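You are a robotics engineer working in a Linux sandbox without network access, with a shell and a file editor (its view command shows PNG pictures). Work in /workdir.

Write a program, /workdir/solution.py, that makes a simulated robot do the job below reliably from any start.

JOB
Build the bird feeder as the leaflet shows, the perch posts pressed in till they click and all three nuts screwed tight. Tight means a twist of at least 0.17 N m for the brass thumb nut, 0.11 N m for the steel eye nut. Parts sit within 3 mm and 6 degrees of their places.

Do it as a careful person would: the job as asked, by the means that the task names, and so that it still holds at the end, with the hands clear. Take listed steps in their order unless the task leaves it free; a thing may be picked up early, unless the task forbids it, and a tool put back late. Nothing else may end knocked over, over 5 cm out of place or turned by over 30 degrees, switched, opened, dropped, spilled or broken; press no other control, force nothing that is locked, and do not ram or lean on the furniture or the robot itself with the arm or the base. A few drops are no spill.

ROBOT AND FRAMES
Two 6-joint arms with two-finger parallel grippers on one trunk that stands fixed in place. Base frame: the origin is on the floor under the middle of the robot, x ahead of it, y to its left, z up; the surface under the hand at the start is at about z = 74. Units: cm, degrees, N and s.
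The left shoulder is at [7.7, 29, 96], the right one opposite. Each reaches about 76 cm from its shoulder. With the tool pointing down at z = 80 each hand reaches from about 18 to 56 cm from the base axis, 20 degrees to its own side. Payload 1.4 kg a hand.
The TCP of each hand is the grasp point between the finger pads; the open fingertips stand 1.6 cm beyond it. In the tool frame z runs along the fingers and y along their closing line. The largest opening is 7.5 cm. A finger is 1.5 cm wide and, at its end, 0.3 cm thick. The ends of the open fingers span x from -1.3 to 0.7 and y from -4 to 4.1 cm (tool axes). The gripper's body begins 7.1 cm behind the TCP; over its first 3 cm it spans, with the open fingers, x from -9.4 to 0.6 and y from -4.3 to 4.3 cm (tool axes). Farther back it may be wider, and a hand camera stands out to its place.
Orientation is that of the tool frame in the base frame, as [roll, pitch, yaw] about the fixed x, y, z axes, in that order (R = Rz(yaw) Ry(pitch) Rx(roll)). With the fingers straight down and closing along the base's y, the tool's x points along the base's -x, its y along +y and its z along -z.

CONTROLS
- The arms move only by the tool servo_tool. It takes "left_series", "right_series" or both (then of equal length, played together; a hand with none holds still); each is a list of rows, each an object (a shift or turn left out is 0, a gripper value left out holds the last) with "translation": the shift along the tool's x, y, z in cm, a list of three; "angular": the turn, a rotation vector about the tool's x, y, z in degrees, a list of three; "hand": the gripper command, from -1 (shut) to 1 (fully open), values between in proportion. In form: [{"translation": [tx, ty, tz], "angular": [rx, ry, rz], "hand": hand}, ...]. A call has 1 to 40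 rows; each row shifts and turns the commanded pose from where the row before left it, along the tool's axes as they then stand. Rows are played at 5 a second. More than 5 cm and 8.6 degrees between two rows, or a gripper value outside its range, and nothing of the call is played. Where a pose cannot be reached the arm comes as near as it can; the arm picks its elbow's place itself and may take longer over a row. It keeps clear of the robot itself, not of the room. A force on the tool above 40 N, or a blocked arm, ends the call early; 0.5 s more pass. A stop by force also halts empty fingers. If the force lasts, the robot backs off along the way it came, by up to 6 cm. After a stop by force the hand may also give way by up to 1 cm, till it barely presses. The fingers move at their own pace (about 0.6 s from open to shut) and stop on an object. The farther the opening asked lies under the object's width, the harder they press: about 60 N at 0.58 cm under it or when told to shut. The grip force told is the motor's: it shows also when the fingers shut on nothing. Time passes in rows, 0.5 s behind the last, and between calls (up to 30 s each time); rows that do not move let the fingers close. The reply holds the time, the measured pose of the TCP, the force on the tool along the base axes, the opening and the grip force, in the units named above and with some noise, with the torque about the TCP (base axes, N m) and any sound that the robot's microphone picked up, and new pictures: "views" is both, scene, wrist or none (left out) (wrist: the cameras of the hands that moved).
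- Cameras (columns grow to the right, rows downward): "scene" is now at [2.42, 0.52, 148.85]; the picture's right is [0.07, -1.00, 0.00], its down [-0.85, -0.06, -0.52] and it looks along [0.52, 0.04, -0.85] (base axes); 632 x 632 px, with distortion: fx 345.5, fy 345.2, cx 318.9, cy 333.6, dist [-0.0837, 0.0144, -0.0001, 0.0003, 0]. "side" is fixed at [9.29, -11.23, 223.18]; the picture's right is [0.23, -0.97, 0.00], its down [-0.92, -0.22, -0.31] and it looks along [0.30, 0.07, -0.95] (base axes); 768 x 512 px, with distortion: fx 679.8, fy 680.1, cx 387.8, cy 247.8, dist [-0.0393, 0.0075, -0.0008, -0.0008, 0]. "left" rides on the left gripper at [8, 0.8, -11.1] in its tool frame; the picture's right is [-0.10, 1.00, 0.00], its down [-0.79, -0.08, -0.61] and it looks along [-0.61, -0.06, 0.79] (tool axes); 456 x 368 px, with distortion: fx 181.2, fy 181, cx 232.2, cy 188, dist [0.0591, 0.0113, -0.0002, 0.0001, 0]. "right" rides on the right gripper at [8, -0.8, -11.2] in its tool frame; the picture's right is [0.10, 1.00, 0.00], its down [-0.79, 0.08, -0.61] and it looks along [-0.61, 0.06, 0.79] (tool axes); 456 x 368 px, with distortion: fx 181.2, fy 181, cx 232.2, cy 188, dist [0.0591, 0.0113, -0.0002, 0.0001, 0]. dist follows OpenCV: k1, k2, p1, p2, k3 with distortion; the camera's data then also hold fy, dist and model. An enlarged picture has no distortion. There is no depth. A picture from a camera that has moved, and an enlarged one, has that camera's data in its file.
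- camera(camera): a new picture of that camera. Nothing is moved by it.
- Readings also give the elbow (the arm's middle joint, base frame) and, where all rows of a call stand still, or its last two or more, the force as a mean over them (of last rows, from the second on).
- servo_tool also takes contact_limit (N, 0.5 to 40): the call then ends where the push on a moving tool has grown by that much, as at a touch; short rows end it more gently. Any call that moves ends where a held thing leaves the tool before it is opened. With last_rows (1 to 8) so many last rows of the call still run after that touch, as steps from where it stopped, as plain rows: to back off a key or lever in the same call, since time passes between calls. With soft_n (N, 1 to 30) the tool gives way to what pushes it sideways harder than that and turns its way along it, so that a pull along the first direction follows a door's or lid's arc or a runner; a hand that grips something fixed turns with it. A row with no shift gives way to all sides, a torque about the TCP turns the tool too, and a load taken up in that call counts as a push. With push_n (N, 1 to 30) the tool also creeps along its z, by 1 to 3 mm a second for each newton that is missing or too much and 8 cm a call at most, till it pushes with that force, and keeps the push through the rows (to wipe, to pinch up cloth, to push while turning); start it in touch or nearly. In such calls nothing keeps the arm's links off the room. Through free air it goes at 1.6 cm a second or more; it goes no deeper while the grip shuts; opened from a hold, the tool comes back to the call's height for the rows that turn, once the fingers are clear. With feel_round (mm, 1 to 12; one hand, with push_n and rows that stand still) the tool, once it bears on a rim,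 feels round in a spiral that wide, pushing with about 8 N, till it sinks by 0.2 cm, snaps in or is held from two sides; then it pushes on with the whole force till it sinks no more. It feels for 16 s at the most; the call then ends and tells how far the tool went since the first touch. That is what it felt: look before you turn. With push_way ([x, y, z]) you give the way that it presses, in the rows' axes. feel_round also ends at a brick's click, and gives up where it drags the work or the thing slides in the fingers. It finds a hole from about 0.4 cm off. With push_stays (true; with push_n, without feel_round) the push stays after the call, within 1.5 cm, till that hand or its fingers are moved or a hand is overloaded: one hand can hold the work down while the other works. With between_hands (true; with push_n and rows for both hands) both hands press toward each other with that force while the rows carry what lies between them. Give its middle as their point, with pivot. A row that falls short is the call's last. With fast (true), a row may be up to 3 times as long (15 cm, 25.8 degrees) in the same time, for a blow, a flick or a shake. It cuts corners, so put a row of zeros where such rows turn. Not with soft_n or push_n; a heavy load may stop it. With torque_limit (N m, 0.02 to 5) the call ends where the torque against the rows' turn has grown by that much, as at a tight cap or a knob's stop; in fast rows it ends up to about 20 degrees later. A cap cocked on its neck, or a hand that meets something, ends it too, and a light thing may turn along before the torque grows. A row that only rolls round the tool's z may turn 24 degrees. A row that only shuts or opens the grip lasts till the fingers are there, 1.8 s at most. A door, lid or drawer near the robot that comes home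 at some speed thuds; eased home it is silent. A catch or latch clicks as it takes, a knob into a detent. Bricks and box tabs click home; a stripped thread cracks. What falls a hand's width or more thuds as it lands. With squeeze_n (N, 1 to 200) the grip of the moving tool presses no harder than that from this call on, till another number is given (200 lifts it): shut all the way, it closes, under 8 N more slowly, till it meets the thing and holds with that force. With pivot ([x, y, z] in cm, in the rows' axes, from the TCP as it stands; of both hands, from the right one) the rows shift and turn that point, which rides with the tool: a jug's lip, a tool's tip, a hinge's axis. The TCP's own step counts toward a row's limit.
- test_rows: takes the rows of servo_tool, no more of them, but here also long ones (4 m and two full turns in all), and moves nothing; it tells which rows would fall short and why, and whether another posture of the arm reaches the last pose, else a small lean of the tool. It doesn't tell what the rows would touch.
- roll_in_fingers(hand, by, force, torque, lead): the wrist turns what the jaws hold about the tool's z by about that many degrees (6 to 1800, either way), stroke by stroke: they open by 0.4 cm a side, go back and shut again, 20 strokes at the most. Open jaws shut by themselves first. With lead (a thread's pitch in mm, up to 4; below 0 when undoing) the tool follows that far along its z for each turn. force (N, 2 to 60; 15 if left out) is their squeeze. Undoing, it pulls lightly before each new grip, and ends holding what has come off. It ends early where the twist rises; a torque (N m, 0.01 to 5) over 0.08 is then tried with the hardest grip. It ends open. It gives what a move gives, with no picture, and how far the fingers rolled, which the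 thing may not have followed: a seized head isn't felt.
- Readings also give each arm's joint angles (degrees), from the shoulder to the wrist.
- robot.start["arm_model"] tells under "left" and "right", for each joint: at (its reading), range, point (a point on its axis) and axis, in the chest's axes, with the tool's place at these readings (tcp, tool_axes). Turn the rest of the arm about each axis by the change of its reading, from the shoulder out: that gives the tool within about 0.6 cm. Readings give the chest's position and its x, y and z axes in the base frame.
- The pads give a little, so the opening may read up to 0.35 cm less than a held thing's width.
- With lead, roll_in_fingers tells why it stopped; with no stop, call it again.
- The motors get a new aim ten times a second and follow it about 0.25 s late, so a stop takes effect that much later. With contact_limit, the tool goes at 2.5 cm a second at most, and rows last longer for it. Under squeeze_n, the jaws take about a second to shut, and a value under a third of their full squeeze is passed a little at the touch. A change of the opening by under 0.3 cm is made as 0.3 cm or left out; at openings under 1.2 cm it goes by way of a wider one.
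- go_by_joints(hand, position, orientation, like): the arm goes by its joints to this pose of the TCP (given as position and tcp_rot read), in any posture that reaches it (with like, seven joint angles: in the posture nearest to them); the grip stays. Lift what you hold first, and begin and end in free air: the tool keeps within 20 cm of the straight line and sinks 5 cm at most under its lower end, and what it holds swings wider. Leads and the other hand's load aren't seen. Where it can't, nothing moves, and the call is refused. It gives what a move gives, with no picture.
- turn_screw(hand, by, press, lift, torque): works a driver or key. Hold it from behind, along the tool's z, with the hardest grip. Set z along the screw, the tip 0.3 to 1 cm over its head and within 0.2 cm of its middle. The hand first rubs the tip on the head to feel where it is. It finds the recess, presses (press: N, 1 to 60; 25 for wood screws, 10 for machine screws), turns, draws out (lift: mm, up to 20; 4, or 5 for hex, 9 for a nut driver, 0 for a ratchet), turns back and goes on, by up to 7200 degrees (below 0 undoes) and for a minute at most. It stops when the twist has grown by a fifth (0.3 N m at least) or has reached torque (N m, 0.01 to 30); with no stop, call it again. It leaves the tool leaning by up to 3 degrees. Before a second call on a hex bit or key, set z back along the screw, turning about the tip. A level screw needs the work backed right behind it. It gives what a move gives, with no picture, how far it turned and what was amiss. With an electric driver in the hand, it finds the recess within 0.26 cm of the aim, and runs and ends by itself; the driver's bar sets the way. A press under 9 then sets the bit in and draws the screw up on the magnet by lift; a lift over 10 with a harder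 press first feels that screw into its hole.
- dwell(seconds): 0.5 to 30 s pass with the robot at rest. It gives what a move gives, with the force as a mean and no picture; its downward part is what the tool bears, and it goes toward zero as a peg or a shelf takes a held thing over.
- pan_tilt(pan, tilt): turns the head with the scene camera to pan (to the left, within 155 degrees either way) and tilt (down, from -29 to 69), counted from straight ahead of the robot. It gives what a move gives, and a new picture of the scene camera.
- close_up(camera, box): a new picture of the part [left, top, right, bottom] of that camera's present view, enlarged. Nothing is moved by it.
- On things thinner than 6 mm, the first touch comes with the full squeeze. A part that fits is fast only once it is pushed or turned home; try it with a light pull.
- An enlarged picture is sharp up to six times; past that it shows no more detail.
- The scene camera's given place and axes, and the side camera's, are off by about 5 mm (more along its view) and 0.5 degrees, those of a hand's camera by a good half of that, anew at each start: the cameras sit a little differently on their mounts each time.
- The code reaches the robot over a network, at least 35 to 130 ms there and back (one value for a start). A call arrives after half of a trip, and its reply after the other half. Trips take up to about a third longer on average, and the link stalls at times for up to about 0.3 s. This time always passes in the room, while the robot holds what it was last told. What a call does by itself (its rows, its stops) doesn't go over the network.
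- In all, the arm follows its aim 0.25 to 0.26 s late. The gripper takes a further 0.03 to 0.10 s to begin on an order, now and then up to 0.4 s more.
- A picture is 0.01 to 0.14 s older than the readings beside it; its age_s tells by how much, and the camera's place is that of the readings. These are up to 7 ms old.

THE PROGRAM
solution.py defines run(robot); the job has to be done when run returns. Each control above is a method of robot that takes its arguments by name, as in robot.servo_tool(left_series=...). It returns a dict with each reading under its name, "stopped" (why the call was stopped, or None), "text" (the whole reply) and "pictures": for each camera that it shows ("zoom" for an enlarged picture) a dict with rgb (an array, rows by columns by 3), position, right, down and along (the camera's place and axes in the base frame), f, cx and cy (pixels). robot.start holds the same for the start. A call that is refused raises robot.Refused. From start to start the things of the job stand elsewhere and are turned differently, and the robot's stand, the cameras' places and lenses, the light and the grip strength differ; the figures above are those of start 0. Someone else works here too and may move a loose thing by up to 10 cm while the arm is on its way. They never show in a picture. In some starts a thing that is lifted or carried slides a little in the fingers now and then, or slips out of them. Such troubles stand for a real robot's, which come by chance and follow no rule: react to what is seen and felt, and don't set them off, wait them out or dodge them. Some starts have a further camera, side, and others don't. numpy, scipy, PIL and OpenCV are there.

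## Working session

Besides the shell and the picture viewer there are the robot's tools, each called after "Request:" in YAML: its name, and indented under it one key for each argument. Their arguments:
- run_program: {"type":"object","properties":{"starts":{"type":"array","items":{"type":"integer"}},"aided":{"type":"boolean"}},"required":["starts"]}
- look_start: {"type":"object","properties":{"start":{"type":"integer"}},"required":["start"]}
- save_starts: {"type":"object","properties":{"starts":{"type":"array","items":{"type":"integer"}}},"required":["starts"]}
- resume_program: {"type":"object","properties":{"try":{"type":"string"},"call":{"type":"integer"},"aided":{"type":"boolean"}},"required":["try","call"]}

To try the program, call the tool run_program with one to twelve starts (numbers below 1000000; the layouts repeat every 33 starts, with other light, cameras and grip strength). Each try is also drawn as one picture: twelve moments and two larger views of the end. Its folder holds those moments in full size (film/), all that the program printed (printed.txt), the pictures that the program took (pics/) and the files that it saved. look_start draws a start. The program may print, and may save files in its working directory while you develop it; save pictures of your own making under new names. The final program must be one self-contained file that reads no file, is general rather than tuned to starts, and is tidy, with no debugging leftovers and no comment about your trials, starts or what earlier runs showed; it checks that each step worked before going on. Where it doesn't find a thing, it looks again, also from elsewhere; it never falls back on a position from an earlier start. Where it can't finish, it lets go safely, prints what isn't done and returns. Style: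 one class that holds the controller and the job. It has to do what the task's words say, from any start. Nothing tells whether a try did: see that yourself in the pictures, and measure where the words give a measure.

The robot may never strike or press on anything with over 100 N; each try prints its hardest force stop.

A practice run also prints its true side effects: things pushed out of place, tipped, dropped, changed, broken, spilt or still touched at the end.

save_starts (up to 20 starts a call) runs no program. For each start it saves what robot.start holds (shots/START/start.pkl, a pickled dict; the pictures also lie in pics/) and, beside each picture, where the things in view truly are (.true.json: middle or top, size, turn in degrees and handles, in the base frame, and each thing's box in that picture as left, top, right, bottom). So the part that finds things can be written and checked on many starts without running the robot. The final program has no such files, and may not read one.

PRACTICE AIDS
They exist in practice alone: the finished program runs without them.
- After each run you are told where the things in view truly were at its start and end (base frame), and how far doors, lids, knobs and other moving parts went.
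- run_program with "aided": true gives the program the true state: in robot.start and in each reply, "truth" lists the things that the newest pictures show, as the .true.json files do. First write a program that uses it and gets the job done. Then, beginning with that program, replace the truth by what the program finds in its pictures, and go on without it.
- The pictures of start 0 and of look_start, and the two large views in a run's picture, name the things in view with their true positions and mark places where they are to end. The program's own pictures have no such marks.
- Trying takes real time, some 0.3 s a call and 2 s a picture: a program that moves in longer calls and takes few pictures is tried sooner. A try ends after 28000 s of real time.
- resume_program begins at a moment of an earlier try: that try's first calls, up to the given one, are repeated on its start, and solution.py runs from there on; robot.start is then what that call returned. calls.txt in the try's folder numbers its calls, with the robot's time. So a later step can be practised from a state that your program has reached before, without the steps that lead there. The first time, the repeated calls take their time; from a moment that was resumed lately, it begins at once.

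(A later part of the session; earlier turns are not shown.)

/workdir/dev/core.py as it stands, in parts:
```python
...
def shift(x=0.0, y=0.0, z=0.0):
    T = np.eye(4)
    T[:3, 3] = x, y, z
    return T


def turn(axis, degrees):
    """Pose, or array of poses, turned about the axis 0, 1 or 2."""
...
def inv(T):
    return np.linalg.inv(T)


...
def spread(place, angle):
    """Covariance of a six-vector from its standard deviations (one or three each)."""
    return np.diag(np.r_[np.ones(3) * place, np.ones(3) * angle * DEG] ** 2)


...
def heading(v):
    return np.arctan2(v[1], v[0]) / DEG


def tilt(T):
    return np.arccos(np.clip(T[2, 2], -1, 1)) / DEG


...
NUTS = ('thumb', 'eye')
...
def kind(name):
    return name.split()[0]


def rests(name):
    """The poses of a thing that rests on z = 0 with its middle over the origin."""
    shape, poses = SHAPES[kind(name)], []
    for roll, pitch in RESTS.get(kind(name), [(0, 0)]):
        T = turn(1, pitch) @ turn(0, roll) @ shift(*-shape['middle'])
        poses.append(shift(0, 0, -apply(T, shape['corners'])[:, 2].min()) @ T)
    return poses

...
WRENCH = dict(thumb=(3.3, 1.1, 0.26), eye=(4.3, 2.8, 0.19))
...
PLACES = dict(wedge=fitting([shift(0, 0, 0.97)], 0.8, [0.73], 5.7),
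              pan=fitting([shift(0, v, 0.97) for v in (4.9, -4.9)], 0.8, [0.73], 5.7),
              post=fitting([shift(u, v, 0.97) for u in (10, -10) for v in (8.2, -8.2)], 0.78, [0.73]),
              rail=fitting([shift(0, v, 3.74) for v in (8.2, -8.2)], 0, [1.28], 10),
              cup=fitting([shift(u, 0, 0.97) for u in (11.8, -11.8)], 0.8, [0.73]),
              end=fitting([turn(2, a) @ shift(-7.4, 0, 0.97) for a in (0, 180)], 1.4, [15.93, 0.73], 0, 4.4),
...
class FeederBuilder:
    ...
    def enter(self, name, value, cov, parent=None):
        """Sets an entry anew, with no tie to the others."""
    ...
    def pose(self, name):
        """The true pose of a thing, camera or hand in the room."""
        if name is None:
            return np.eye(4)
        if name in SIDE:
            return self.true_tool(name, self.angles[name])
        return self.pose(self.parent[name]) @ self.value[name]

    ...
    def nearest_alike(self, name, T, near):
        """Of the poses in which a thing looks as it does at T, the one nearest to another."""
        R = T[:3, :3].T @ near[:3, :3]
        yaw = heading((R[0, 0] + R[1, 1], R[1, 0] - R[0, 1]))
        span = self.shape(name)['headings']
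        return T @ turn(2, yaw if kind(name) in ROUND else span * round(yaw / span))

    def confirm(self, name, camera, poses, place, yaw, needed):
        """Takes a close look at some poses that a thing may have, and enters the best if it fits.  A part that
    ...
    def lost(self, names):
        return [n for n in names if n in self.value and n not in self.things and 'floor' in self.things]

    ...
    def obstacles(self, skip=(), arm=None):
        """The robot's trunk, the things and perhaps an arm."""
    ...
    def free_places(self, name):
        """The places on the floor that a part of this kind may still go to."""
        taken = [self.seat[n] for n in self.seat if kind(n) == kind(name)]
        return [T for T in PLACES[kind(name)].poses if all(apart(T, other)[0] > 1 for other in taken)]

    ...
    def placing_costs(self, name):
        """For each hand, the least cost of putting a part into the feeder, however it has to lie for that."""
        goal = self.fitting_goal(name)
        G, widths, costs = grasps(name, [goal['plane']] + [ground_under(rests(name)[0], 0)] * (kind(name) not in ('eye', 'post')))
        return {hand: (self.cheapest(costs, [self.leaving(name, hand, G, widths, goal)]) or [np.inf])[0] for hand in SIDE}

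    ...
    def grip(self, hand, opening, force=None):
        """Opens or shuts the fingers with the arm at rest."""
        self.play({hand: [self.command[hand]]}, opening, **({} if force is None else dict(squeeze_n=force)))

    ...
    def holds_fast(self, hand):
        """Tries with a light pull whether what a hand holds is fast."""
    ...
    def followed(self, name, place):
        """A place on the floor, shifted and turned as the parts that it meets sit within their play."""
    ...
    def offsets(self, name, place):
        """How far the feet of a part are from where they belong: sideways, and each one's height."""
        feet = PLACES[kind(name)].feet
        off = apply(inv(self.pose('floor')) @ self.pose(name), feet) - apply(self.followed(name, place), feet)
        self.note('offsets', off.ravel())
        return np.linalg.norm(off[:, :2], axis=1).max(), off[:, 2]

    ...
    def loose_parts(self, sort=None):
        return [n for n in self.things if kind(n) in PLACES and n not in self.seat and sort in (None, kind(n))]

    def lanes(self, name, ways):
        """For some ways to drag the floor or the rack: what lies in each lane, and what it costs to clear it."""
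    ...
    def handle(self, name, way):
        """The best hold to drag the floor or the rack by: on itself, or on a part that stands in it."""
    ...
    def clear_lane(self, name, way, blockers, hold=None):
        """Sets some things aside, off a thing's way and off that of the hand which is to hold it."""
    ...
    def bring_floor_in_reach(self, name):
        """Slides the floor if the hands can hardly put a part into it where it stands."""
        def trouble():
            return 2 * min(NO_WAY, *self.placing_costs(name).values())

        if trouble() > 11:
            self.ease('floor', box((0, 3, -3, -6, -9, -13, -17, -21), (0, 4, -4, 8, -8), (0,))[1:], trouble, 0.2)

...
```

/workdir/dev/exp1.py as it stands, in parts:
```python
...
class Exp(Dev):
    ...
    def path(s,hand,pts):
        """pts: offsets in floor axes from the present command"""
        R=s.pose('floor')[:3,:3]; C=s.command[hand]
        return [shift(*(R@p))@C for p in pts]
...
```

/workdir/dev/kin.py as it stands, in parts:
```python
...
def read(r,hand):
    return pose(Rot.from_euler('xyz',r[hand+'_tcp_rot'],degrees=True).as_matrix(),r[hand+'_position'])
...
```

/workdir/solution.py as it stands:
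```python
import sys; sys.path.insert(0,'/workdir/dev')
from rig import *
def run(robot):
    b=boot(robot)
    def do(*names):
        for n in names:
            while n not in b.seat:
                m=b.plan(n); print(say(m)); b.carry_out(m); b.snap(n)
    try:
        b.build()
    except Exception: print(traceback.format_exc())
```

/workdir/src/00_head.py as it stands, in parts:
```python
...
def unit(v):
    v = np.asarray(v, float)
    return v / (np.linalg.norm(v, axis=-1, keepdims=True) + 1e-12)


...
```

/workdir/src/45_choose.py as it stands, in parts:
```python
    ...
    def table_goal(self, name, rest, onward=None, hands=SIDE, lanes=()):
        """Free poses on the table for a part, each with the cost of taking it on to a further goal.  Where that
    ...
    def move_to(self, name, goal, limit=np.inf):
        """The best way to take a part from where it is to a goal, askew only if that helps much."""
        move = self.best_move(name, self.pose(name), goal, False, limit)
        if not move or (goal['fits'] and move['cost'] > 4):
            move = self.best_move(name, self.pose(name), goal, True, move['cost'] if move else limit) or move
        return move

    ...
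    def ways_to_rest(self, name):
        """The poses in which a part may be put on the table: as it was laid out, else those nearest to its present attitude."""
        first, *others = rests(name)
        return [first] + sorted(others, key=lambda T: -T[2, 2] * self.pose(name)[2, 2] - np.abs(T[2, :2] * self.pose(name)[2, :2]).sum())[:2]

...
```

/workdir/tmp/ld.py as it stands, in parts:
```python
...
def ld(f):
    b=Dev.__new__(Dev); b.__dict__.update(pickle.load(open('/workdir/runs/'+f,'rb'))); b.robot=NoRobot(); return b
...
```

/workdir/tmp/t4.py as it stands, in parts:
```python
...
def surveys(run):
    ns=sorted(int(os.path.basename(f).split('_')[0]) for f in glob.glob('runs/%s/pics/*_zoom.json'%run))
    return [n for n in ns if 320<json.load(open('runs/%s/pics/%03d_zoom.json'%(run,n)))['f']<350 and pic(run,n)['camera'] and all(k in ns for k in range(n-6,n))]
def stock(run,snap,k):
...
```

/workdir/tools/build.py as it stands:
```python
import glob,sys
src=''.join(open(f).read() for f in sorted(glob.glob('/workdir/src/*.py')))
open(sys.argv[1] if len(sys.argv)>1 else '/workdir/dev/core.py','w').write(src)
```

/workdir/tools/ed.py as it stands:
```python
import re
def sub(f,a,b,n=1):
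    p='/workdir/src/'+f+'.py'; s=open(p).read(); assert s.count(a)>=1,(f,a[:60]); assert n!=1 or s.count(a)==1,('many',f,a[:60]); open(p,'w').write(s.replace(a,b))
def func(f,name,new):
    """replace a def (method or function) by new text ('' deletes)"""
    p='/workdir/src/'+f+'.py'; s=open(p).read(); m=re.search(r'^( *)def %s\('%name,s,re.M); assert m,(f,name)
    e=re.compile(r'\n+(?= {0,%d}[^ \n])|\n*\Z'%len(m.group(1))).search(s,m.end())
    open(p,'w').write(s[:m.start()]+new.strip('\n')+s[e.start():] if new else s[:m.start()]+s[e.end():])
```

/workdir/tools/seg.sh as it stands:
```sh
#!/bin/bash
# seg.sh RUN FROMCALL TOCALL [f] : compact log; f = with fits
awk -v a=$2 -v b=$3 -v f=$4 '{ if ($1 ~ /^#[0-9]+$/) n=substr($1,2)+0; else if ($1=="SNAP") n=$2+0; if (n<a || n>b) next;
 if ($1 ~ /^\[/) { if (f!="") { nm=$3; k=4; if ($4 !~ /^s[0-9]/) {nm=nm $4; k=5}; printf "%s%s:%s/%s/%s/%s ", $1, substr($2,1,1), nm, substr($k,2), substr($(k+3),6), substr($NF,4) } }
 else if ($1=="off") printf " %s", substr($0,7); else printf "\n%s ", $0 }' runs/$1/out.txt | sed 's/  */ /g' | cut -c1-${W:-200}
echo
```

View /workdir/tmp/a.jpg

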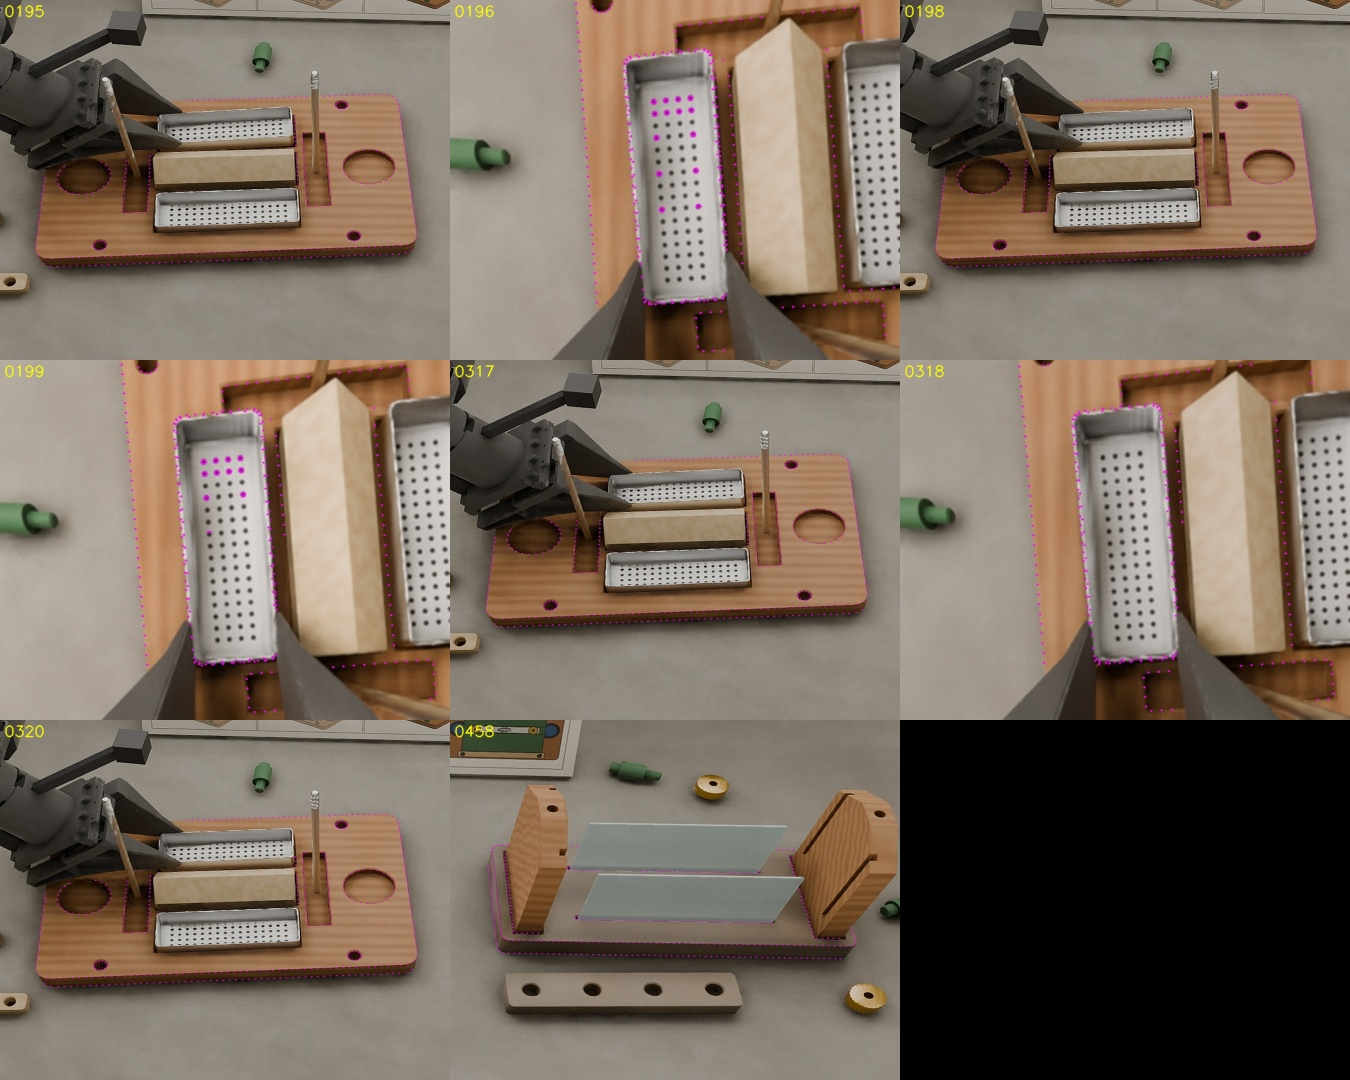

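```bash
cd /workdir && python3 - <<'E'
import sys; sys.path.insert(0,'tools')
from ed import sub, func
sub('55_fit_in',"""                if heights.max() < rise - 0.25 and np.ptp(heights) < 0.7 and aside < 0.7:
""","""                highest = heights.mean() if kind(name) == 'pan' else heights.max()    # the slope of a thin rim is hard to see
                if highest < rise - 0.25 and np.ptp(heights) < 0.7 and aside < 0.7:
""")
sub('55_fit_in',"if (attempt > 2 and half < 90 and aside < 0.25 and height < rise - 0.2) or self.holds_fast(hand):","if (attempt > 1 + (half < 90) and aside < 0.25 and height < rise - 0.2) or self.holds_fast(hand):")
sub('50_move',"""        height = np.clip(self.offsets(name, place)[1][0], 0, PLACES[kind(name)].rises[0] - 0.2)
        self.seat[name] = place = shift(*place[:3, 3]) @ turn(2, heading((inv(self.pose('floor')) @ self.pose(name))[:2, 0]))
        self.enter(name, shift(0, 0, height) @ self.followed(name, place), spread((0.04, 0.04, 0.1), (0.4, 0.4, 4)), 'floor')
        return self.grip(hand, WRENCH[kind(name)][0] if kind(name) in NUTS else 3.0)
""","""        self.started(name, place)
        return self.grip(hand, WRENCH[kind(name)][0] if kind(name) in NUTS else 3.0)

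    def started(self, name, place):
        \"\"\"Enters a post or nut as set in at its place, and not yet fastened.\"\"\"
        height = np.clip(self.offsets(name, place)[1][0], 0, PLACES[kind(name)].rises[0] - 0.2)
        self.seat[name] = place = shift(*place[:3, 3]) @ turn(2, heading((inv(self.pose('floor')) @ self.pose(name))[:2, 0]))
        self.enter(name, shift(0, 0, height) @ self.followed(name, place), spread((0.04, 0.04, 0.1), (0.4, 0.4, 4)), 'floor')
""")
sub('35_search',"""        for name in [n for n in self.lost(names) if kind(n) in PLACES and kind(n) not in NUTS]:
            for T in self.pose('floor') @ np.array(self.free_places(name)):
                if np.linalg.norm((T - self.pose(name))[:2, 3]) < 2 and name not in self.things:
                    self.confirm(name, picture['camera'], [self.nearest_alike(name, T, self.pose(name))], 0.4, 3, 0.55)
""","""        for name, place in [(n, place) for n in self.lost(names) if kind(n) in PLACES for place in self.free_places(n)]:
            T = self.nearest_alike(name, self.pose('floor') @ shift(0, 0, 0.6 * (kind(name) in NUTS)) @ place, self.pose(name))
            if name not in self.things and np.linalg.norm((T - self.pose(name))[:2, 3]) < 2 \\
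                    and self.confirm(name, picture['camera'], [T], 0.4, 3, 0.55) and kind(name) in NUTS:
                if self.offsets(name, place)[0] < 0.45 and tilt(self.value[name]) < 15:
                    self.started(name, place)
""")
E
python3 tools/build.py; cat tmp/t4.py; cat tmp/ld.py; ls runs/048_start74/*.pkl | tail -12; ls runs/048_start177/*.pkl; W=200 tools/seg.sh 048_start177 0 60 | head -30
```

```text
exec(open('tmp/ld.py').read())
import glob,os
def surveys(run):
    ns=sorted(int(os.path.basename(f).split('_')[0]) for f in glob.glob('runs/%s/pics/*_zoom.json'%run))
    return [n for n in ns if 320<json.load(open('runs/%s/pics/%03d_zoom.json'%(run,n)))['f']<350 and pic(run,n)['camera'] and all(k in ns for k in range(n-6,n))]
def stock(run,snap,k):
    b=ld('%s/snap%04d.pkl'%(run,snap)); n=surveys(run)[k]; M=mosaic(pic(run,n),[pic(run,j) for j in range(n-6,n)]); b.keep=False
    for h in SIDE:
        b.angles[h]=PARK.copy()
    def zoom(camera,points,margin=1.0):
        uv=pixels(M,apply(inv(b.pose('scene')),points)); lo=np.maximum(uv.min(0)-60,0).astype(int); hi=(uv.max(0)+60).astype(int); k=1.5
        return dict(rgb=cv2.resize(M['rgb'][lo[1]:hi[1],lo[0]:hi[0]],None,fx=k,fy=k,interpolation=cv2.INTER_CUBIC),f=k*M['f'],cx=k*(M['cx']-lo[0]+.5)-.5,cy=k*(M['cy']-lo[1]+.5)-.5,camera='scene')
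    b.zoom=zoom; b.survey=lambda:M; b.park=lambda h:None
    os.chdir('tmp'); t=time.time(); b.take_stock(); os.chdir('..'); print('time',time.time()-t,'seat',list(b.seat)); return b
if __name__=='__main__':
    b=stock('047_start80',137,1); print(np.round(b.pose('pan 1'),2),b.parent['pan 1'])

import sys,pickle,time; sys.path.insert(0,'/workdir/dev')
from rig import *
class NoRobot:
    n=0;t=0
def ld(f):
    b=Dev.__new__(Dev); b.__dict__.update(pickle.load(open('/workdir/runs/'+f,'rb'))); b.robot=NoRobot(); return b
import json
from PIL import Image
def pic(run,n):
    j=json.load(open('/workdir/runs/%s/pics/%03d_zoom.json'%(run,n)))
    p={k:(np.array(v) if isinstance(v,list) else v) for k,v in j.items()}
    p['rgb']=np.array(Image.open('/workdir/runs/%s/pics/%03d_zoom.png'%(run,n)).convert('RGB'))
    p['camera']='scene' if p['position'][2]>140 else None
    return p
runs/048_start74/snap0984.pkl
runs/048_start74/snap1156.pkl
runs/048_start74/snap1210.pkl
runs/048_start74/snap1310.pkl
runs/048_start74/snap1398.pkl
runs/048_start74/snap1497.pkl
runs/048_start74/snap1596.pkl
runs/048_start74/snap1696.pkl
runs/048_start74/snap1794.pkl
runs/048_start74/snap1892.pkl
runs/048_start74/snap1991.pkl
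runs/048_start74/snap2089.pkl
runs/048_start177/f0017.pkl
runs/048_start177/f0020.pkl
runs/048_start177/f0027.pkl
runs/048_start177/f0029.pkl
runs/048_start177/f0036.pkl
runs/048_start177/f0039.pkl
runs/048_start177/f0068.pkl
runs/048_start177/f0071.pkl
runs/048_start177/f0078.pkl
runs/048_start177/f0081.pkl
runs/048_start177/f0088.pkl
runs/048_start177/f0091.pkl
runs/048_start177/f0120.pkl
runs/048_start177/f0122.pkl
runs/048_start177/f0129.pkl
runs/048_start177/f0132.pkl
runs/048_start177/f0139.pkl
runs/048_start177/f0142.pkl
runs/048_start177/snap0045.pkl
runs/048_start177/snap0110.pkl
runs/048_start177/snap0189.pkl
runs/048_start177/snap0279.pkl
runs/048_start177/snap0295.pkl
runs/048_start177/snap0309.pkl
runs/048_start177/snap0323.pkl
runs/048_start177/snap0337.pkl
runs/048_start177/snap0351.pkl

#10 5s confirm floor [0.83 0.83] needs 0.39 colour 0.75 part 1.00 
#11 5s confirm roof [0.76 0.76] needs 0.36 colour 0.84 part 1.00 
#12 5s confirm end 1 [0.53 0.74] needs 0.40 colour 0.69 part 1.00 
#13 5s confirm rack [0.54] needs 0.40 colour 0.48 part 0.93 
#14 5s confirm end 2 [0.8] needs 0.40 colour 0.72 part 0.86 
#15 5s confirm pane 1 [0.61] needs 0.40 colour 0.99 part 0.72 
#16 5s confirm pane 2 [0.78] needs 0.40 colour 0.99 part 0.73 
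#17 5s confirm rail 1 [0.83 0.8 ] needs 0.37 colour 0.45 part 1.00 
#18 5s confirm rail 2 [0.8 0.8 0.8] needs 0.41 colour 0.29 part 1.00 
#19 5s confirm holder [0.8 0.8] needs 0.40 colour 0.69 part 1.00 
#20 5s confirm wedge [0.66] needs 0.40 colour 0.64 part 1.00 
#21 5s confirm cup 1 [0.78] needs 0.33 colour 0.70 part 1.00 
#22 5s confirm cup 2 [0.84] needs 0.33 colour 0.65 part 1.00 
#23 5s confirm post 1 [0.81 0.49] needs 0.36 colour 0.87 part 1.00 
#24 5s confirm post 2 [0.81 0.52] needs 0.37 colour 0.81 part 1.00 
#25 5s confirm post 3 [0.78 0.46 0.78] needs 0.39 colour 0.90 part 1.00 
#26 5s confirm post 4 [0.28 0.28 0.29 0.2 ] needs 0.45 colour 0.55 part 1.18 
#27 5s confirm post 4 [0.3 0.22 0.31 0.43] needs 0.47 colour 0.46 part 1.00 
#28 5s confirm thumb 1 [0.77] needs 0.40 colour 0.25 part 1.00 
#29 5s confirm thumb 2 [0.71] needs 0.43 colour 0.08 part 1.00 
#30 5s confirm pan 1 [0.77] needs 0.45 colour 0.85 part 1.00 
#31 5s confirm pan 2 [0.34 0.71 0.19 0.71] needs 0.46 colour 0.74 part 1.00 
#32 5s confirm bar [0.81] needs 0.36 colour 0.98 part 1.00 
#33 5s confirm eye [0.65 0.42 0.41 0.31] needs 0.45 colour 0.88 part 1.00 
missing ['leaflet', 'post 4'] 
SNAP 45 ('learn_hands', ()) t=39 wall 107 cpu 12 {'servo_tool': 23, 'pan_tilt': 3, 'close_up': 58, 'go_by_joints': 2} 
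#46 39s MOVE wedge left table cost 10.0 w3.9 tilt 0 slant 0 to [41. 23. 74.] grasp at [-0.1 0. 1.85] 
#55 52s before closing [-0.03 -0. 0.09 0. -0. -0. ] [1.8, 0.2, 0.1] 
#56 53s closed 3.86 3.94 
```

```bash
cd /workdir && cat > tmp/t5.py <<'E'
exec(open('tmp/t4.py').read().split("if __name__")[0])
ns=surveys('048_start74'); print(ns)
import glob
E
(timeout 60 python3 tmp/t5.py; grep -n "^ *115[5-9]\|^ *116\|^ *117[01]" runs/048_start74/calls.txt | cut -c1-80 | head -3; awk '{print $1,$2,$3}' runs/048_start74/calls.txt | grep -n "close_up" | head -1) &
cat > tmp/t6.py <<'E'
exec(open('tmp/ld.py').read())
b=ld('048_start177/snap0045.pkl'); b.follow=lambda n:None
print(b.pose('floor')[:3,3],heading(b.pose('floor')[:2,0]),b.placing_costs('wedge'))
ways=box((0, 3, -3, -6, -9, -13, -17, -21), (0, 4, -4, 8, -8), (0,))[1:]
bl,co=b.lanes('floor',ways); T=b.value['floor']
for k in np.argsort(co)[:26]:
    if ways[k][0]>-5: continue
    b.value['floor']=shift(*ways[k]-unit(ways[k]))@T; pc=b.placing_costs('wedge'); b.value['floor']=T
    h=b.handle('floor',ways[k])
    print(ways[k],co[k],bl[k],{a:round(float(c),1) for a,c in pc.items()},h and (h['hand'],round(h['cost'],1)))
E
timeout 100 python3 tmp/t6.py; wait; ls runs/048_start177/survey*; grep -n "NO_WAY\b.*=\|DEAD_END.*=" src/00_head.py src/2*.py src/3*.py | head -4
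```

```text
[9, 417, 973, 1000, 1035, 1045, 1224, 1378, 1469, 1478, 1570, 1579, 1671, 1680, 1772, 1781, 1871, 1880, 1972, 1981, 2071, 2080]
116:116 135.6 s servo_tool
1155:1155 1395.0 s servo_tool
1156:1156 1396.2 s servo_tool
[66.92 10.33 74.06] -87.69621482565864 {'left': inf, 'right': inf}
[-6.  0.  0.] 6.0 ['wedge', 'thumb 2', 'pan 1'] {'left': inf, 'right': inf} None
[-13.   0.   0.] 8.0 ['wedge', 'post 1', 'thumb 2', 'pan 1'] {'left': 3.3, 'right': inf} None
[-9.  0.  0.] 8.0 ['wedge', 'post 1', 'thumb 2', 'pan 1'] {'left': inf, 'right': inf} None
[-6.  4.  0.] 9.5 ['rail 2', 'wedge', 'thumb 2', 'pan 1'] {'left': inf, 'right': inf} None
[-6.  8.  0.] 9.5 ['rail 2', 'wedge', 'thumb 2', 'pan 1'] {'left': inf, 'right': inf} None
[-13.  -4.   0.] 10.0 ['wedge', 'post 1', 'thumb 2', 'pan 1', 'pan 2'] {'left': 5.6, 'right': inf} None
[-17.   0.   0.] 10.0 ['wedge', 'post 1', 'post 3', 'thumb 2', 'pan 1'] {'left': 2.8, 'right': inf} None
[-21.   0.   0.] 10.0 ['wedge', 'post 1', 'post 3', 'thumb 2', 'pan 1'] {'left': 2.3, 'right': inf} None
[-17.  -4.   0.] 12.0 ['wedge', 'post 1', 'post 3', 'thumb 2', 'pan 1', 'pan 2'] {'left': 3.8, 'right': inf} None
[-21.  -4.   0.] 12.0 ['wedge', 'post 1', 'post 3', 'thumb 2', 'pan 1', 'pan 2'] {'left': 2.3, 'right': inf} None
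[-13.   4.   0.] 13.0 ['rail 1', 'rail 2', 'wedge', 'thumb 2', 'pan 1'] {'left': 2.6, 'right': inf} None
[-13.   8.   0.] 13.0 ['rail 1', 'rail 2', 'wedge', 'thumb 2', 'pan 1'] {'left': 2.3, 'right': inf} None
[-9.  8.  0.] 13.0 ['rail 1', 'rail 2', 'wedge', 'thumb 2', 'pan 1'] {'left': 3.0, 'right': inf} None
[-9.  4.  0.] 13.0 ['rail 1', 'rail 2', 'wedge', 'thumb 2', 'pan 1'] {'left': 5.6, 'right': inf} None
[-21.   4.   0.] 15.0 ['rail 1', 'rail 2', 'wedge', 'post 3', 'thumb 2', 'pan 1'] {'left': 2.3, 'right': inf} None
[-17.   4.   0.] 15.0 ['rail 1', 'rail 2', 'wedge', 'post 3', 'thumb 2', 'pan 1'] {'left': 2.4, 'right': inf} None
[-17.   8.   0.] 16.0 ['rail 1', 'rail 2', 'wedge', 'thumb 2', 'pan 1', 'bar'] {'left': 2.3, 'right': inf} None
[-21.   8.   0.] 16.0 ['rail 1', 'rail 2', 'wedge', 'thumb 2', 'pan 1', 'bar'] {'left': 2.3, 'right': inf} None
runs/048_start177/survey125.jpg
runs/048_start177/survey214.jpg
runs/048_start177/survey294.jpg
runs/048_start177/survey308.jpg
runs/048_start177/survey322.jpg
runs/048_start177/survey33.jpg
runs/048_start177/survey336.jpg
runs/048_start177/survey350.jpg
src/30_class.py:9:DEAD_END, NO_WAY = 9, 20    # the costs of a move from which no way on is known, and of one that cannot be made
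```

```bash
cd /workdir && f=$(ls runs/048_start177/survey*.jpg | head -1); cp $f tmp/b.jpg; W=160 tools/seg.sh 048_start177 45 400 | grep "MOVE\|drag\|SETBACK\|way" | head -30
```

```text
#46 39s MOVE wedge left table cost 10.0 w3.9 tilt 0 slant 0 to [41. 23. 74.] grasp at [-0.1 0. 1.85] 
#67 65s MOVE wedge left table cost 10.8 w3.9 tilt 30 slant 0 to [ 40. -18. 74.] grasp at [-0.49 0. 1.99] 
#89 87s MOVE wedge right table cost 10.7 w3.9 tilt 25 slant 0 to [42. 16. 74.] grasp at [ 0.43 -0. 2.03] 
#110 121s MOVE wedge left table cost 10.6 w3.9 tilt 0 slant 0 to [48. 16. 74.] grasp at [-0.1 0. 1.85] 
#110 121s SETBACK wedge cannot be brought to its place [('install', 3096)] 
#126 134s MOVE wedge left table cost 10.2 w3.9 tilt 10 slant 0 to [40. 23. 74.] grasp at [-0.19 0. 1.83] 
#146 169s MOVE wedge left table cost 10.8 w3.9 tilt 5 slant 0 to [49. 17. 74.] grasp at [ 0.06 -0. 1.86] 
#167 193s MOVE wedge left table cost 10.0 w3.9 tilt 10 slant 0 to [41. 23. 74.] grasp at [ 0.19 -0. 1.83] 
#189 216s MOVE wedge left table cost 10.9 w3.9 tilt 5 slant 0 to [49. 17. 74.] grasp at [-0.14 0. 1.84] 
#189 216s SETBACK wedge cannot be brought to its place [('install', 3096)] 
#279 317s SETBACK there is no place to put wedge [('install', 3080), ('bring_floor_in_reach', 2901), ('ease', 2884), ('drag', 2824), ('clear_lane', 2819), ('set
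#295 326s SETBACK there is no place to put wedge [('install', 3080), ('bring_floor_in_reach', 2901), ('ease', 2884), ('drag', 2824), ('clear_lane', 2819), ('set
#309 332s SETBACK there is no place to put wedge [('install', 3080), ('bring_floor_in_reach', 2901), ('ease', 2884), ('drag', 2824), ('clear_lane', 2819), ('set
#323 339s SETBACK there is no place to put wedge [('install', 3080), ('bring_floor_in_reach', 2901), ('ease', 2884), ('drag', 2824), ('clear_lane', 2819), ('set
#337 346s SETBACK there is no place to put wedge [('install', 3080), ('bring_floor_in_reach', 2901), ('ease', 2884), ('drag', 2824), ('clear_lane', 2819), ('set
#351 352s SETBACK there is no place to put wedge [('install', 3080), ('bring_floor_in_reach', 2901), ('ease', 2884), ('drag', 2824), ('clear_lane', 2819), ('set
 self.drag(stand, ways[best], blockers[best]) 
 File "/workdir/dev/core.py", line 2824, in drag 
 self.clear_lane(name, way, blockers, blockers and self.handle(name, way)) 
 self.set_aside(other, [cv2.convexHull(np.vstack([outline, outline + np.float32(way[:2])])) for outline in outlines]) 
 elif w[0]=='setback': print('#%d %.0fs SETBACK'%(s.robot.n,s.robot.t),w[1],[(f.name,f.lineno) for f in traceback.extract_tb(w[1].__traceback__)[1:]] if isinsta
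```

View /workdir/tmp/b.jpg

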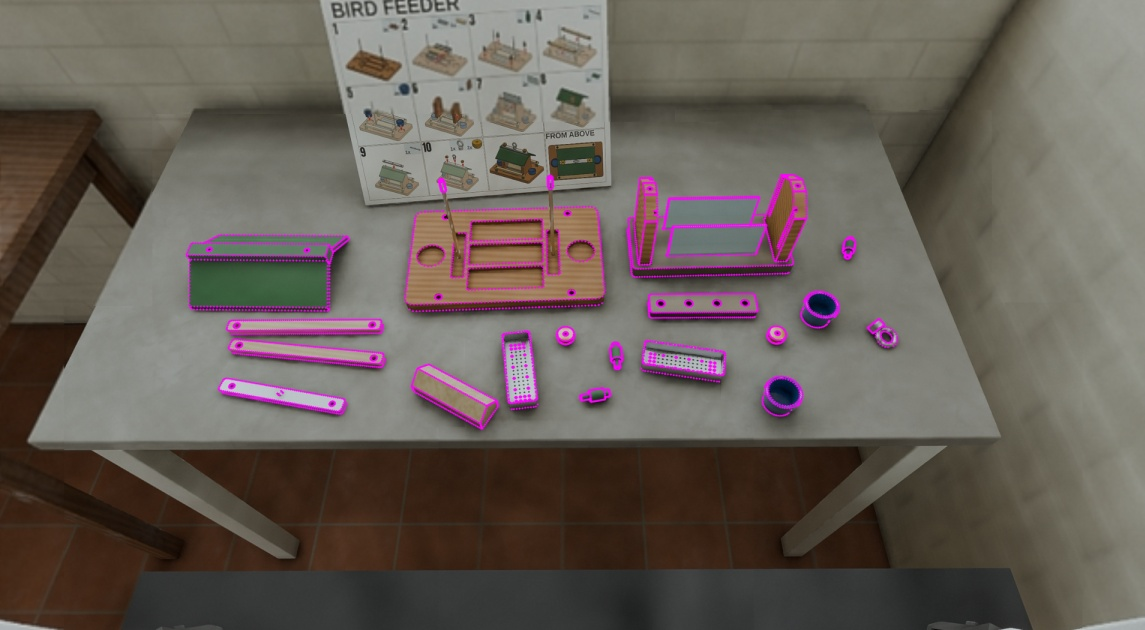

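```bash
cd /workdir && grep -n "def obstacles" -A12 src/*.py | cut -c1-170; python3 - <<'E'
import sys; sys.path.insert(0,'tools')
from ed import sub, func
sub('60_room','''    def handle(self, name, way):
        """The best hold to drag the floor or the rack by: on itself, or on a part that stands in it."""''','''    def handle(self, name, way, gone=()):
        """The best hold to drag the floor or the rack by, once some things are gone: on itself, or on a part
        that stands in it."""''')
sub('60_room',"self.obstacles([name] * (part == name)), True, way)","self.obstacles([name] * (part == name) + list(gone)), True, way)")
sub('60_room',"blockers and self.handle(name, way))","blockers and self.handle(name, way, blockers))")
sub('60_room',"if cost < least - 2 * rate and self.handle(stand, ways[k]):","if cost < least - 2 * rate and self.handle(stand, ways[k], blockers[k]):")
E
python3 tools/build.py
cat > tmp/t5.py <<'E'
exec(open('tmp/t4.py').read().split("if __name__")[0])
b=stock('048_start74',1156,6); print(np.round(b.value['thumb 1'],2),b.parent['thumb 1'])
E
cat > tmp/t6.py <<'E'
exec(open('tmp/ld.py').read())
b=ld('048_start177/snap0045.pkl'); b.follow=lambda n:None
def drag(name,way,blockers):
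    h=b.handle(name,way,blockers); print(name,way,blockers,h['hand'],h['cost'])
    def aside(other,lanes):
        for rest in rests(other)[1::-1] if kind(other) == 'post' else b.ways_to_rest(other):
            m=b.move_to(other,b.table_goal(other, rest, lanes=lanes))
            if m: print(other,m['hand'],m['cost'],np.round(m['target'][:3,3]) if 'target' in m else list(m)); b.value[other]=m.get('target',b.value[other]); return
        print(other,'no place')
    b.set_aside=aside; b.clear_lane(name,way,blockers,h); print(b.handle(name,way) is not None)
b.drag=drag; t=time.time(); b.bring_floor_in_reach('wedge'); print(time.time()-t)
E
(timeout 100 python3 tmp/t5.py 2>&1 | tail -12) & timeout 100 python3 tmp/t6.py; wait; grep -n "def table_goal" -A26 src/45_choose.py
```

```text
src/40_plan.py:4:    def obstacles(self, skip=(), arm=None):
src/40_plan.py-5-        """The robot's trunk, the things and perhaps an arm."""
src/40_plan.py-6-        found = list(map(box_obstacle, ROBOT_BOXES))
src/40_plan.py-7-        sunk = any(self.parent[n] == 'floor' and lies_sunk(n, self.pose(n)) for n in self.loose_parts())
src/40_plan.py-8-        for name in self.things:
src/40_plan.py-9-            if name not in skip:
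src/40_plan.py-10-                found += self.solids_at(name, shift(0, 0, -0.7 * (sunk and name == 'floor')) @ self.pose(name))
src/40_plan.py-11-        return found + (arm_obstacles(arm, self.true_links(arm), self.width[arm]) if arm else [])
src/40_plan.py-12-
src/40_plan.py-13-    def solids_at(self, name, T):
src/40_plan.py-14-        corners = apply(T, self.shape(name)['bounds'])
src/40_plan.py-15-        return list(zip(corners.min(1), corners.max(1), moved_solids(T, self.shape(name)['solids'])))
src/40_plan.py-16-
   [950] scene rack s0.66 n521 part1.00 moved0.02 odd0
   [951] scene holder s0.92 n260 part1.00 moved0.01 odd0
   [952] scene thumb 2 s0.87 n92 part1.01 moved0.01 odd0
   [953] scene eye s0.64 n106 part1.01 moved0.01 odd0
#0 0s confirm thumb 1 [0.67 0.64] needs 0.55 colour 0.10 part 1.00
      off [-0.02  0.08  0.59]
missing []
time 1.1145973205566406 seat ['rod 1', 'rod 2', 'wedge', 'pan 2', 'pan 1', 'post 3', 'post 1', 'post 2', 'post 4', 'rail 2', 'rail 1', 'cup 2', 'cup 1', 'end 1', 'end 2', 'pane 2', 'pane 1', 'roof', 'bar', 'thumb 1']
[[-0.95 -0.32  0.    7.4 ]
 [ 0.32 -0.95  0.    0.01]
 [ 0.    0.    1.   16.62]
 [ 0.    0.    0.    1.  ]] floor
1.8465209007263184
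223:    def table_goal(self, name, rest, onward=None, hands=SIDE, lanes=()):
224-        """Free poses on the table for a part, each with the cost of taking it on to a further goal.  Where that
225-        cannot be done, those within easy reach of one of some hands are the better."""
226-        room, poses, extra = self.room_map([name], lanes), [], []
227-        standing = tilt(rest) < 5 and name not in self.home
228-        yaws = range(0, self.shape(name)['headings'] if standing else 360, 20)
229-        if name in self.home:    # it has to be turned back later
230-            yaws = heading(self.home[name][:2, 0]) + np.arange(-60, 61, 20)
231-        for (x, y), yaw in itertools.product(self.free_spots(room, name, 14), yaws):
232-            T = shift(x, y, TABLE) @ turn(2, yaw) @ rest
233-            spare = self.room_at(room, name, T)
234-            if spare > 1:
235-                move = onward and self.best_move(name, T, onward, limit=min(extra, default=5) + 3)
236-                poses += list(T @ alike(name)) if standing else [T]
237-                far = min(np.hypot(x - 6, y - 30 * SIDE[hand]) for hand in hands)
238-                cost = move['cost'] if move else DEAD_END + 0.3 * max(far - 42, 0) + 0.3 * max(3 - spare, 0) + 0.3 * self.rng.random()
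239-                extra += [cost] * (len(poses) - len(extra))
240-        return self.resting_goal(poses or [shift(999, 0, TABLE) @ rest], extra or [DEAD_END])
241-
242-    def resting_goal(self, poses, extra):
243-        return dict(fits=False, poses=np.array(poses), extra=np.array(extra), lifts=(0, 1.5, 4), plane=ground_under(poses[0]))
244-
245-    def move_to(self, name, goal, limit=np.inf):
246-        """The best way to take a part from where it is to a goal, askew only if that helps much."""
247-        move = self.best_move(name, self.pose(name), goal, False, limit)
248-        if not move or (goal['fits'] and move['cost'] > 4):
249-            move = self.best_move(name, self.pose(name), goal, True, move['cost'] if move else limit) or move
```

```bash
cd /workdir && grep -n "def best_hold" -A24 src/45_choose.py; grep -n "def room_map" -A22 src/45_choose.py;  grep -n "def free_spots" -A16 src/45_choose.py; cat >> tmp/t6.py <<'E'
ways=np.array([(-13,0,0),(-9,0,0),(-9,8,0),(-13,4,0),(-6,0,0)],float); bl,co=b.lanes('floor',ways)
for sb in (0,2):
  b.setbacks=sb
  for k in range(len(ways)):
    h=b.handle('floor',ways[k],bl[k]); h2=b.handle('floor',ways[k],b.loose_parts()); print(sb,ways[k],h and (h['hand'],h['cost']),h2 and (h2['hand'],h2['cost'], np.round(h2['reach'][:3,3],1),np.round((b.pose('floor')@h2['reach'])[:3,2],2)))
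E
timeout 100 python3 tmp/t6.py; W=160 tools/seg.sh 048_start177 189 290 | grep "MOVE\|drag\|SETBACK\|way" | head -30
```

```text
104:    def best_hold(self, name, choices, obstacles, slant=False, way=None, hands=SIDE):
105-        """The best of some grasps (poses, widths, costs) to take hold of a thing where it is, and perhaps
106-        to drag it some way; or None."""
107-        G, widths, costs = choices
108-        source, best = self.pose(name), None
109-        T, openings, extra = self.approaches(name, source, G, widths, slant)
110-        costs, each = (costs[:, None] + extra).ravel() + 0.5 * self.setbacks * self.rng.random(extra.size), T.shape[1]
111-        T, openings = T.reshape(-1, 1, 4, 4), openings.reshape(-1, 1)
112-        for hand in hands if len(G) else ():
113-            stages = [self.stances(hand, T, openings, obstacles, (0, 1.5, 4))]
114-            if way is not None:
115-                stages.append(self.stances(hand, shift(*way) @ T, openings, self.obstacles(self.group(name)), (0, 4)))
116-            found = self.cheapest(costs, stages, best['cost'] if best else np.inf)
117-            if found:
118-                cost, k, _ = found
119-                best = dict(name=name, hand=hand, cost=cost, grasp=G[k // each], width=widths[k // each],
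120-                            reach=inv(source) @ T[k, 0], opening=openings[k, 0])
121-        return best
122-
123-    def best_relay(self, name, giver, grasp, width):
124-        """The best way to pass a part, which one hand has at some grasp, to the other hand, so that it can be put
125-        into the feeder; or None."""
126-        hand, goal, obstacles = OTHER[giver], self.fitting_goal(name), self.obstacles([name])
127-        G, widths, costs = map(np.concatenate, zip(*[grasps(name, [goal['plane']], pads) for pads in (PAD, PAD[2:], PAD[5:])]))
128-        for opening, back in itertools.product((width, width + 0.8), (0, 3)):
195:    def room_map(self, skip, lanes=(), blind=True):
196-        """For each square centimetre (x, y + 100), how far it lies from things, lanes, the head's
197-        blind spots and the table's rim."""
198-        free = np.zeros((120, 200), np.uint8)
199-        cv2.fillConvexPoly(free, np.round(self.table[..., ::-1] + [100, 0]).astype(np.int32), 1)
200-        free = cv2.dilate(free, np.ones((3, 3), np.uint8))
201-        points, unseen = self.table_points()
202-        x, y = points[unseen & blind, :2].astype(int).T
203-        free[x, y + 100] = 0
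204-        for outline in [self.footprint(n, self.pose(n)) for n in self.things if n not in skip] + list(lanes):
205-            cv2.fillConvexPoly(free, np.round(outline[..., ::-1] + [100, 0]).astype(np.int32), 0)
206-        return cv2.distanceTransform(free, cv2.DIST_L2, 5) - 0.5
207-
208-    def room_at(self, room, name, T):
209-        x, y = np.round(apply(T, self.shape(name)['edges'][::3, :3])[:, :2] + [0, 100]).astype(int).T
210-        return room[np.clip(x, 0, 119), np.clip(y, 0, 199)].min()
211-
212-    def free_spots(self, room, name, count):
213-        """Well spread places on the table with room round them, those within easy reach first."""
214-        grid = np.array(list(itertools.product(range(25, 70), range(-48, 49))))
215-        spare = room[grid[:, 0], grid[:, 1] + 100] - min(self.shape(name)['size'][:2]) / 2
216-        far = np.hypot(grid[:, 0] - 6, np.abs(grid[:, 1]) - 30)
217-        spots = []
212:    def free_spots(self, room, name, count):
213-        """Well spread places on the table with room round them, those within easy reach first."""
214-        grid = np.array(list(itertools.product(range(25, 70), range(-48, 49))))
215-        spare = room[grid[:, 0], grid[:, 1] + 100] - min(self.shape(name)['size'][:2]) / 2
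216-        far = np.hypot(grid[:, 0] - 6, np.abs(grid[:, 1]) - 30)
217-        spots = []
218-        for k in np.argsort(0.05 * np.linalg.norm(grid - [30, 0], axis=1) + 0.3 * np.maximum(far - 46, 0) - np.minimum(spare, 4)):
219-            if spare[k] > 1 and len(spots) < count and all(np.linalg.norm(grid[k] - p) > 7 for p in spots):
220-                spots.append(grid[k])
221-        return spots
222-
223-    def table_goal(self, name, rest, onward=None, hands=SIDE, lanes=()):
224-        """Free poses on the table for a part, each with the cost of taking it on to a further goal.  Where that
225-        cannot be done, those within easy reach of one of some hands are the better."""
226-        room, poses, extra = self.room_map([name], lanes), [], []
227-        standing = tilt(rest) < 5 and name not in self.home
228-        yaws = range(0, self.shape(name)['headings'] if standing else 360, 20)
1.2740392684936523
0 [-13.   0.   0.] None None
0 [-9.  0.  0.] None None
0 [-9.  8.  0.] None None
0 [-13.   4.   0.] None None
0 [-6.  0.  0.] None None
2 [-13.   0.   0.] None None
2 [-9.  0.  0.] None None
2 [-9.  8.  0.] None None
2 [-13.   4.   0.] None None
2 [-6.  0.  0.] None None
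#189 216s MOVE wedge left table cost 10.9 w3.9 tilt 5 slant 0 to [49. 17. 74.] grasp at [-0.14 0. 1.84] 
#189 216s SETBACK wedge cannot be brought to its place [('install', 3096)] 
#279 317s SETBACK there is no place to put wedge [('install', 3080), ('bring_floor_in_reach', 2901), ('ease', 2884), ('drag', 2824), ('clear_lane', 2819), ('set
```

```bash
cd /workdir && python3 tools/final.py solution.py && python3 -c "import solution" && grep -n "open(\|pickle\|import " solution.py && cp solution.py tmp/solution_049.py
```

```text
3162 lines; longest 171
8:import collections
9:import contextlib
10:import itertools
12:import cv2
13:import numpy as np
14:from scipy.sparse import csr_matrix
15:from scipy.sparse.csgraph import dijkstra
16:from scipy.spatial import ConvexHull, KDTree
17:from scipy.spatial.transform import Rotation
```

Request:
run_program:
  starts: [200,201,202,203,204,205,206,207,208,209,210,211]

```text
start 200: the simulator could not run this start; take another

start 201: the simulator could not run this start; take another

start 202: the simulator could not run this start; take another

start 203: the simulator could not run this start; take another

start 204: the simulator could not run this start; take another

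start 205: the simulator could not run this start; take another

start 206: the simulator could not run this start; take another

start 207: the simulator could not run this start; take another

start 208: the simulator could not run this start; take another

start 209: the simulator could not run this start; take another

start 210: the program ran to its end; ended at 216 s after 229 calls; force stops 0; side effects: none; picture: runs/049_start210/film.png
truly, at the start (base frame, cm): feeder floor middle [66.7, 10.4, 82.5], turned 92.0 degrees; seed wedge middle [47.4, 22.5, 75.8], turned -8.0 degrees; steel seed pan middle [46.0, 7.5, 74.9], turned 7.0 degrees; blue water cup middle [41.0, -28.1, 75.5], turned 178.0 degrees; perch rail middle [49.1, 38.3, 74.5], turned -97.0 degrees; hopper end middle [68.6, -11.2, 80.8], turned -89.0 degrees; clear hopper pane middle [66.0, -21.8, 78.4], turned -89.0 degrees; steel seed pan middle [47.2, -15.6, 74.9], turned 80.0 degrees; blue water cup middle [55.4, -36.4, 75.5], turned -92.0 degrees; perch rail middle [53.7, 39.5, 74.5], turned -90.0 degrees; hopper end middle [69.0, -32.3, 80.8], turned 91.0 degrees; clear hopper pane middle [71.6, -21.7, 78.4], turned -89.0 degrees; green feeder roof middle [64.4, 47.2, 76.7], turned 89.0 degrees; hanger bar middle [42.2, 40.2, 74.8], turned -101.0 degrees; green perch post middle [79.0, -38.6, 74.8], turned 162.0 degrees; green perch post middle [48.2, -6.2, 74.8], turned -178.0 degrees
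truly, at the end (base frame, cm): feeder floor middle [66.7, 10.4, 82.5], turned 92.0 degrees; seed wedge middle [41.2, 16.1, 75.8], turned -19.0 degrees; steel seed pan middle [66.8, 31.2, 74.9], turned 0.0 degrees; blue water cup middle [41.0, -28.1, 75.5], turned 178.0 degrees; perch rail middle [49.1, 38.3, 74.5], turned -97.0 degrees; hopper end middle [68.6, -11.2, 80.8], turned -89.0 degrees; clear hopper pane middle [66.0, -21.8, 78.4], turned -89.0 degrees; steel seed pan middle [47.2, -15.6, 74.9], turned 80.0 degrees; blue water cup middle [55.4, -36.4, 75.5], turned -92.0 degrees; perch rail middle [53.7, 39.5, 74.5], turned -90.0 degrees; hopper end middle [69.0, -32.3, 80.8], turned 91.0 degrees; clear hopper pane middle [71.6, -21.7, 78.4], turned -89.0 degrees; green feeder roof middle [64.4, 47.2, 76.7], turned 89.0 degrees; hanger bar middle [42.2, 40.2, 74.8], turned -101.0 degrees; green perch post middle [79.0, -38.6, 74.8], turned 162.0 degrees; green perch post middle [40.2, -10.1, 76.0], turned 120.0 degrees
Setback: a part slipped out of the fingers
Setback: there is no place to put wedge
Setback: there is no place to put wedge
Setback: there is no place to put wedge
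Setback: there is no place to put wedge
Setback: there is no place to put wedge
Setback: there is no place to put wedge
Setback: there is no place to put wedge
Stopped: there is no place to put wedge
Not done: 1 x wedge not fitted; 2 x pan not fitted; 4 x post not fitted; 2 x rail not fitted; 2 x cup not fitted; 2 x end not fitted; 2 x pane not fitted; 1 x roof not fitted; 1 x bar not fitted; 2 x thumb not fitted; 1 x eye not fitted

start 211: the simulator could not run this start; take another
```

```bash
cd /workdir; ls -d runs/049*; for d in runs/049*; do echo $d $(ls $d | head -8 | tr '\n' ' ') $(wc -l < $d/calls.txt 2>/dev/null); done; df -h /workdir /tmp | cat; du -sh runs; free -g | head -2; nproc; uptime; ps aux --sort=-%cpu | head -5 | cut -c1-160
```

```text
runs/049_start200
runs/049_start201
runs/049_start202
runs/049_start203
runs/049_start204
runs/049_start205
runs/049_start206
runs/049_start207
runs/049_start208
runs/049_start209
runs/049_start210
runs/049_start211
runs/049_start200 pics printed.txt solution.py
runs/049_start201 calls.txt film film.png pics printed.txt solution.py 1270
runs/049_start202 pics printed.txt solution.py
runs/049_start203 pics printed.txt solution.py
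runs/049_start204 pics printed.txt solution.py
runs/049_start205 pics printed.txt solution.py
runs/049_start206 pics printed.txt solution.py
runs/049_start207 pics printed.txt solution.py
runs/049_start208 pics printed.txt solution.py
runs/049_start209 pics printed.txt solution.py
runs/049_start210 calls.txt film film.png pics printed.txt solution.py 229
runs/049_start211 pics printed.txt solution.py
Filesystem      Size  Used Avail Use% Mounted on
/dev/vda        252G   46G   36G  57% /
/dev/vda        252G   46G   36G  57% /
44G	runs
               total        used        free      shared  buff/cache   available
Mem:               3           0           3           0           0           3
2
 15:50:42 up 21:44,  0 users,  load average: 0.04, 0.30, 0.53
USER       PID %CPU %MEM    VSZ   RSS TTY      STAT START   TIME COMMAND
root     21401  0.7  0.0      0     0 ?        I    13:07   1:12 [kdamond.0]
root         1  0.6  0.4  69128 17220 ?        S<Ll Dec27   8:23 /process_api --firecracker-init --addr 0.0.0.0:2024 --max-ws-buffer-size 32768 --block-local-co
root     23678  0.1  0.0      0     0 ?        I    15:00   0:03 [kworker/1:2-events]bash: runs/049_start200/calls.txt: No such file or directory
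bash: runs/049_start202/calls.txt: No such file or directory
bash: runs/049_start203/calls.txt: No such file or directory
bash: runs/049_start204/calls.txt: No such file or directory
bash: runs/049_start205/calls.txt: No such file or directory
bash: runs/049_start206/calls.txt: No such file or directory
bash: runs/049_start207/calls.txt: No such file or directory
bash: runs/049_start208/calls.txt: No such file or directory
bash: runs/049_start209/calls.txt: No such file or directory
bash: runs/049_start211/calls.txt: No such file or directory
```

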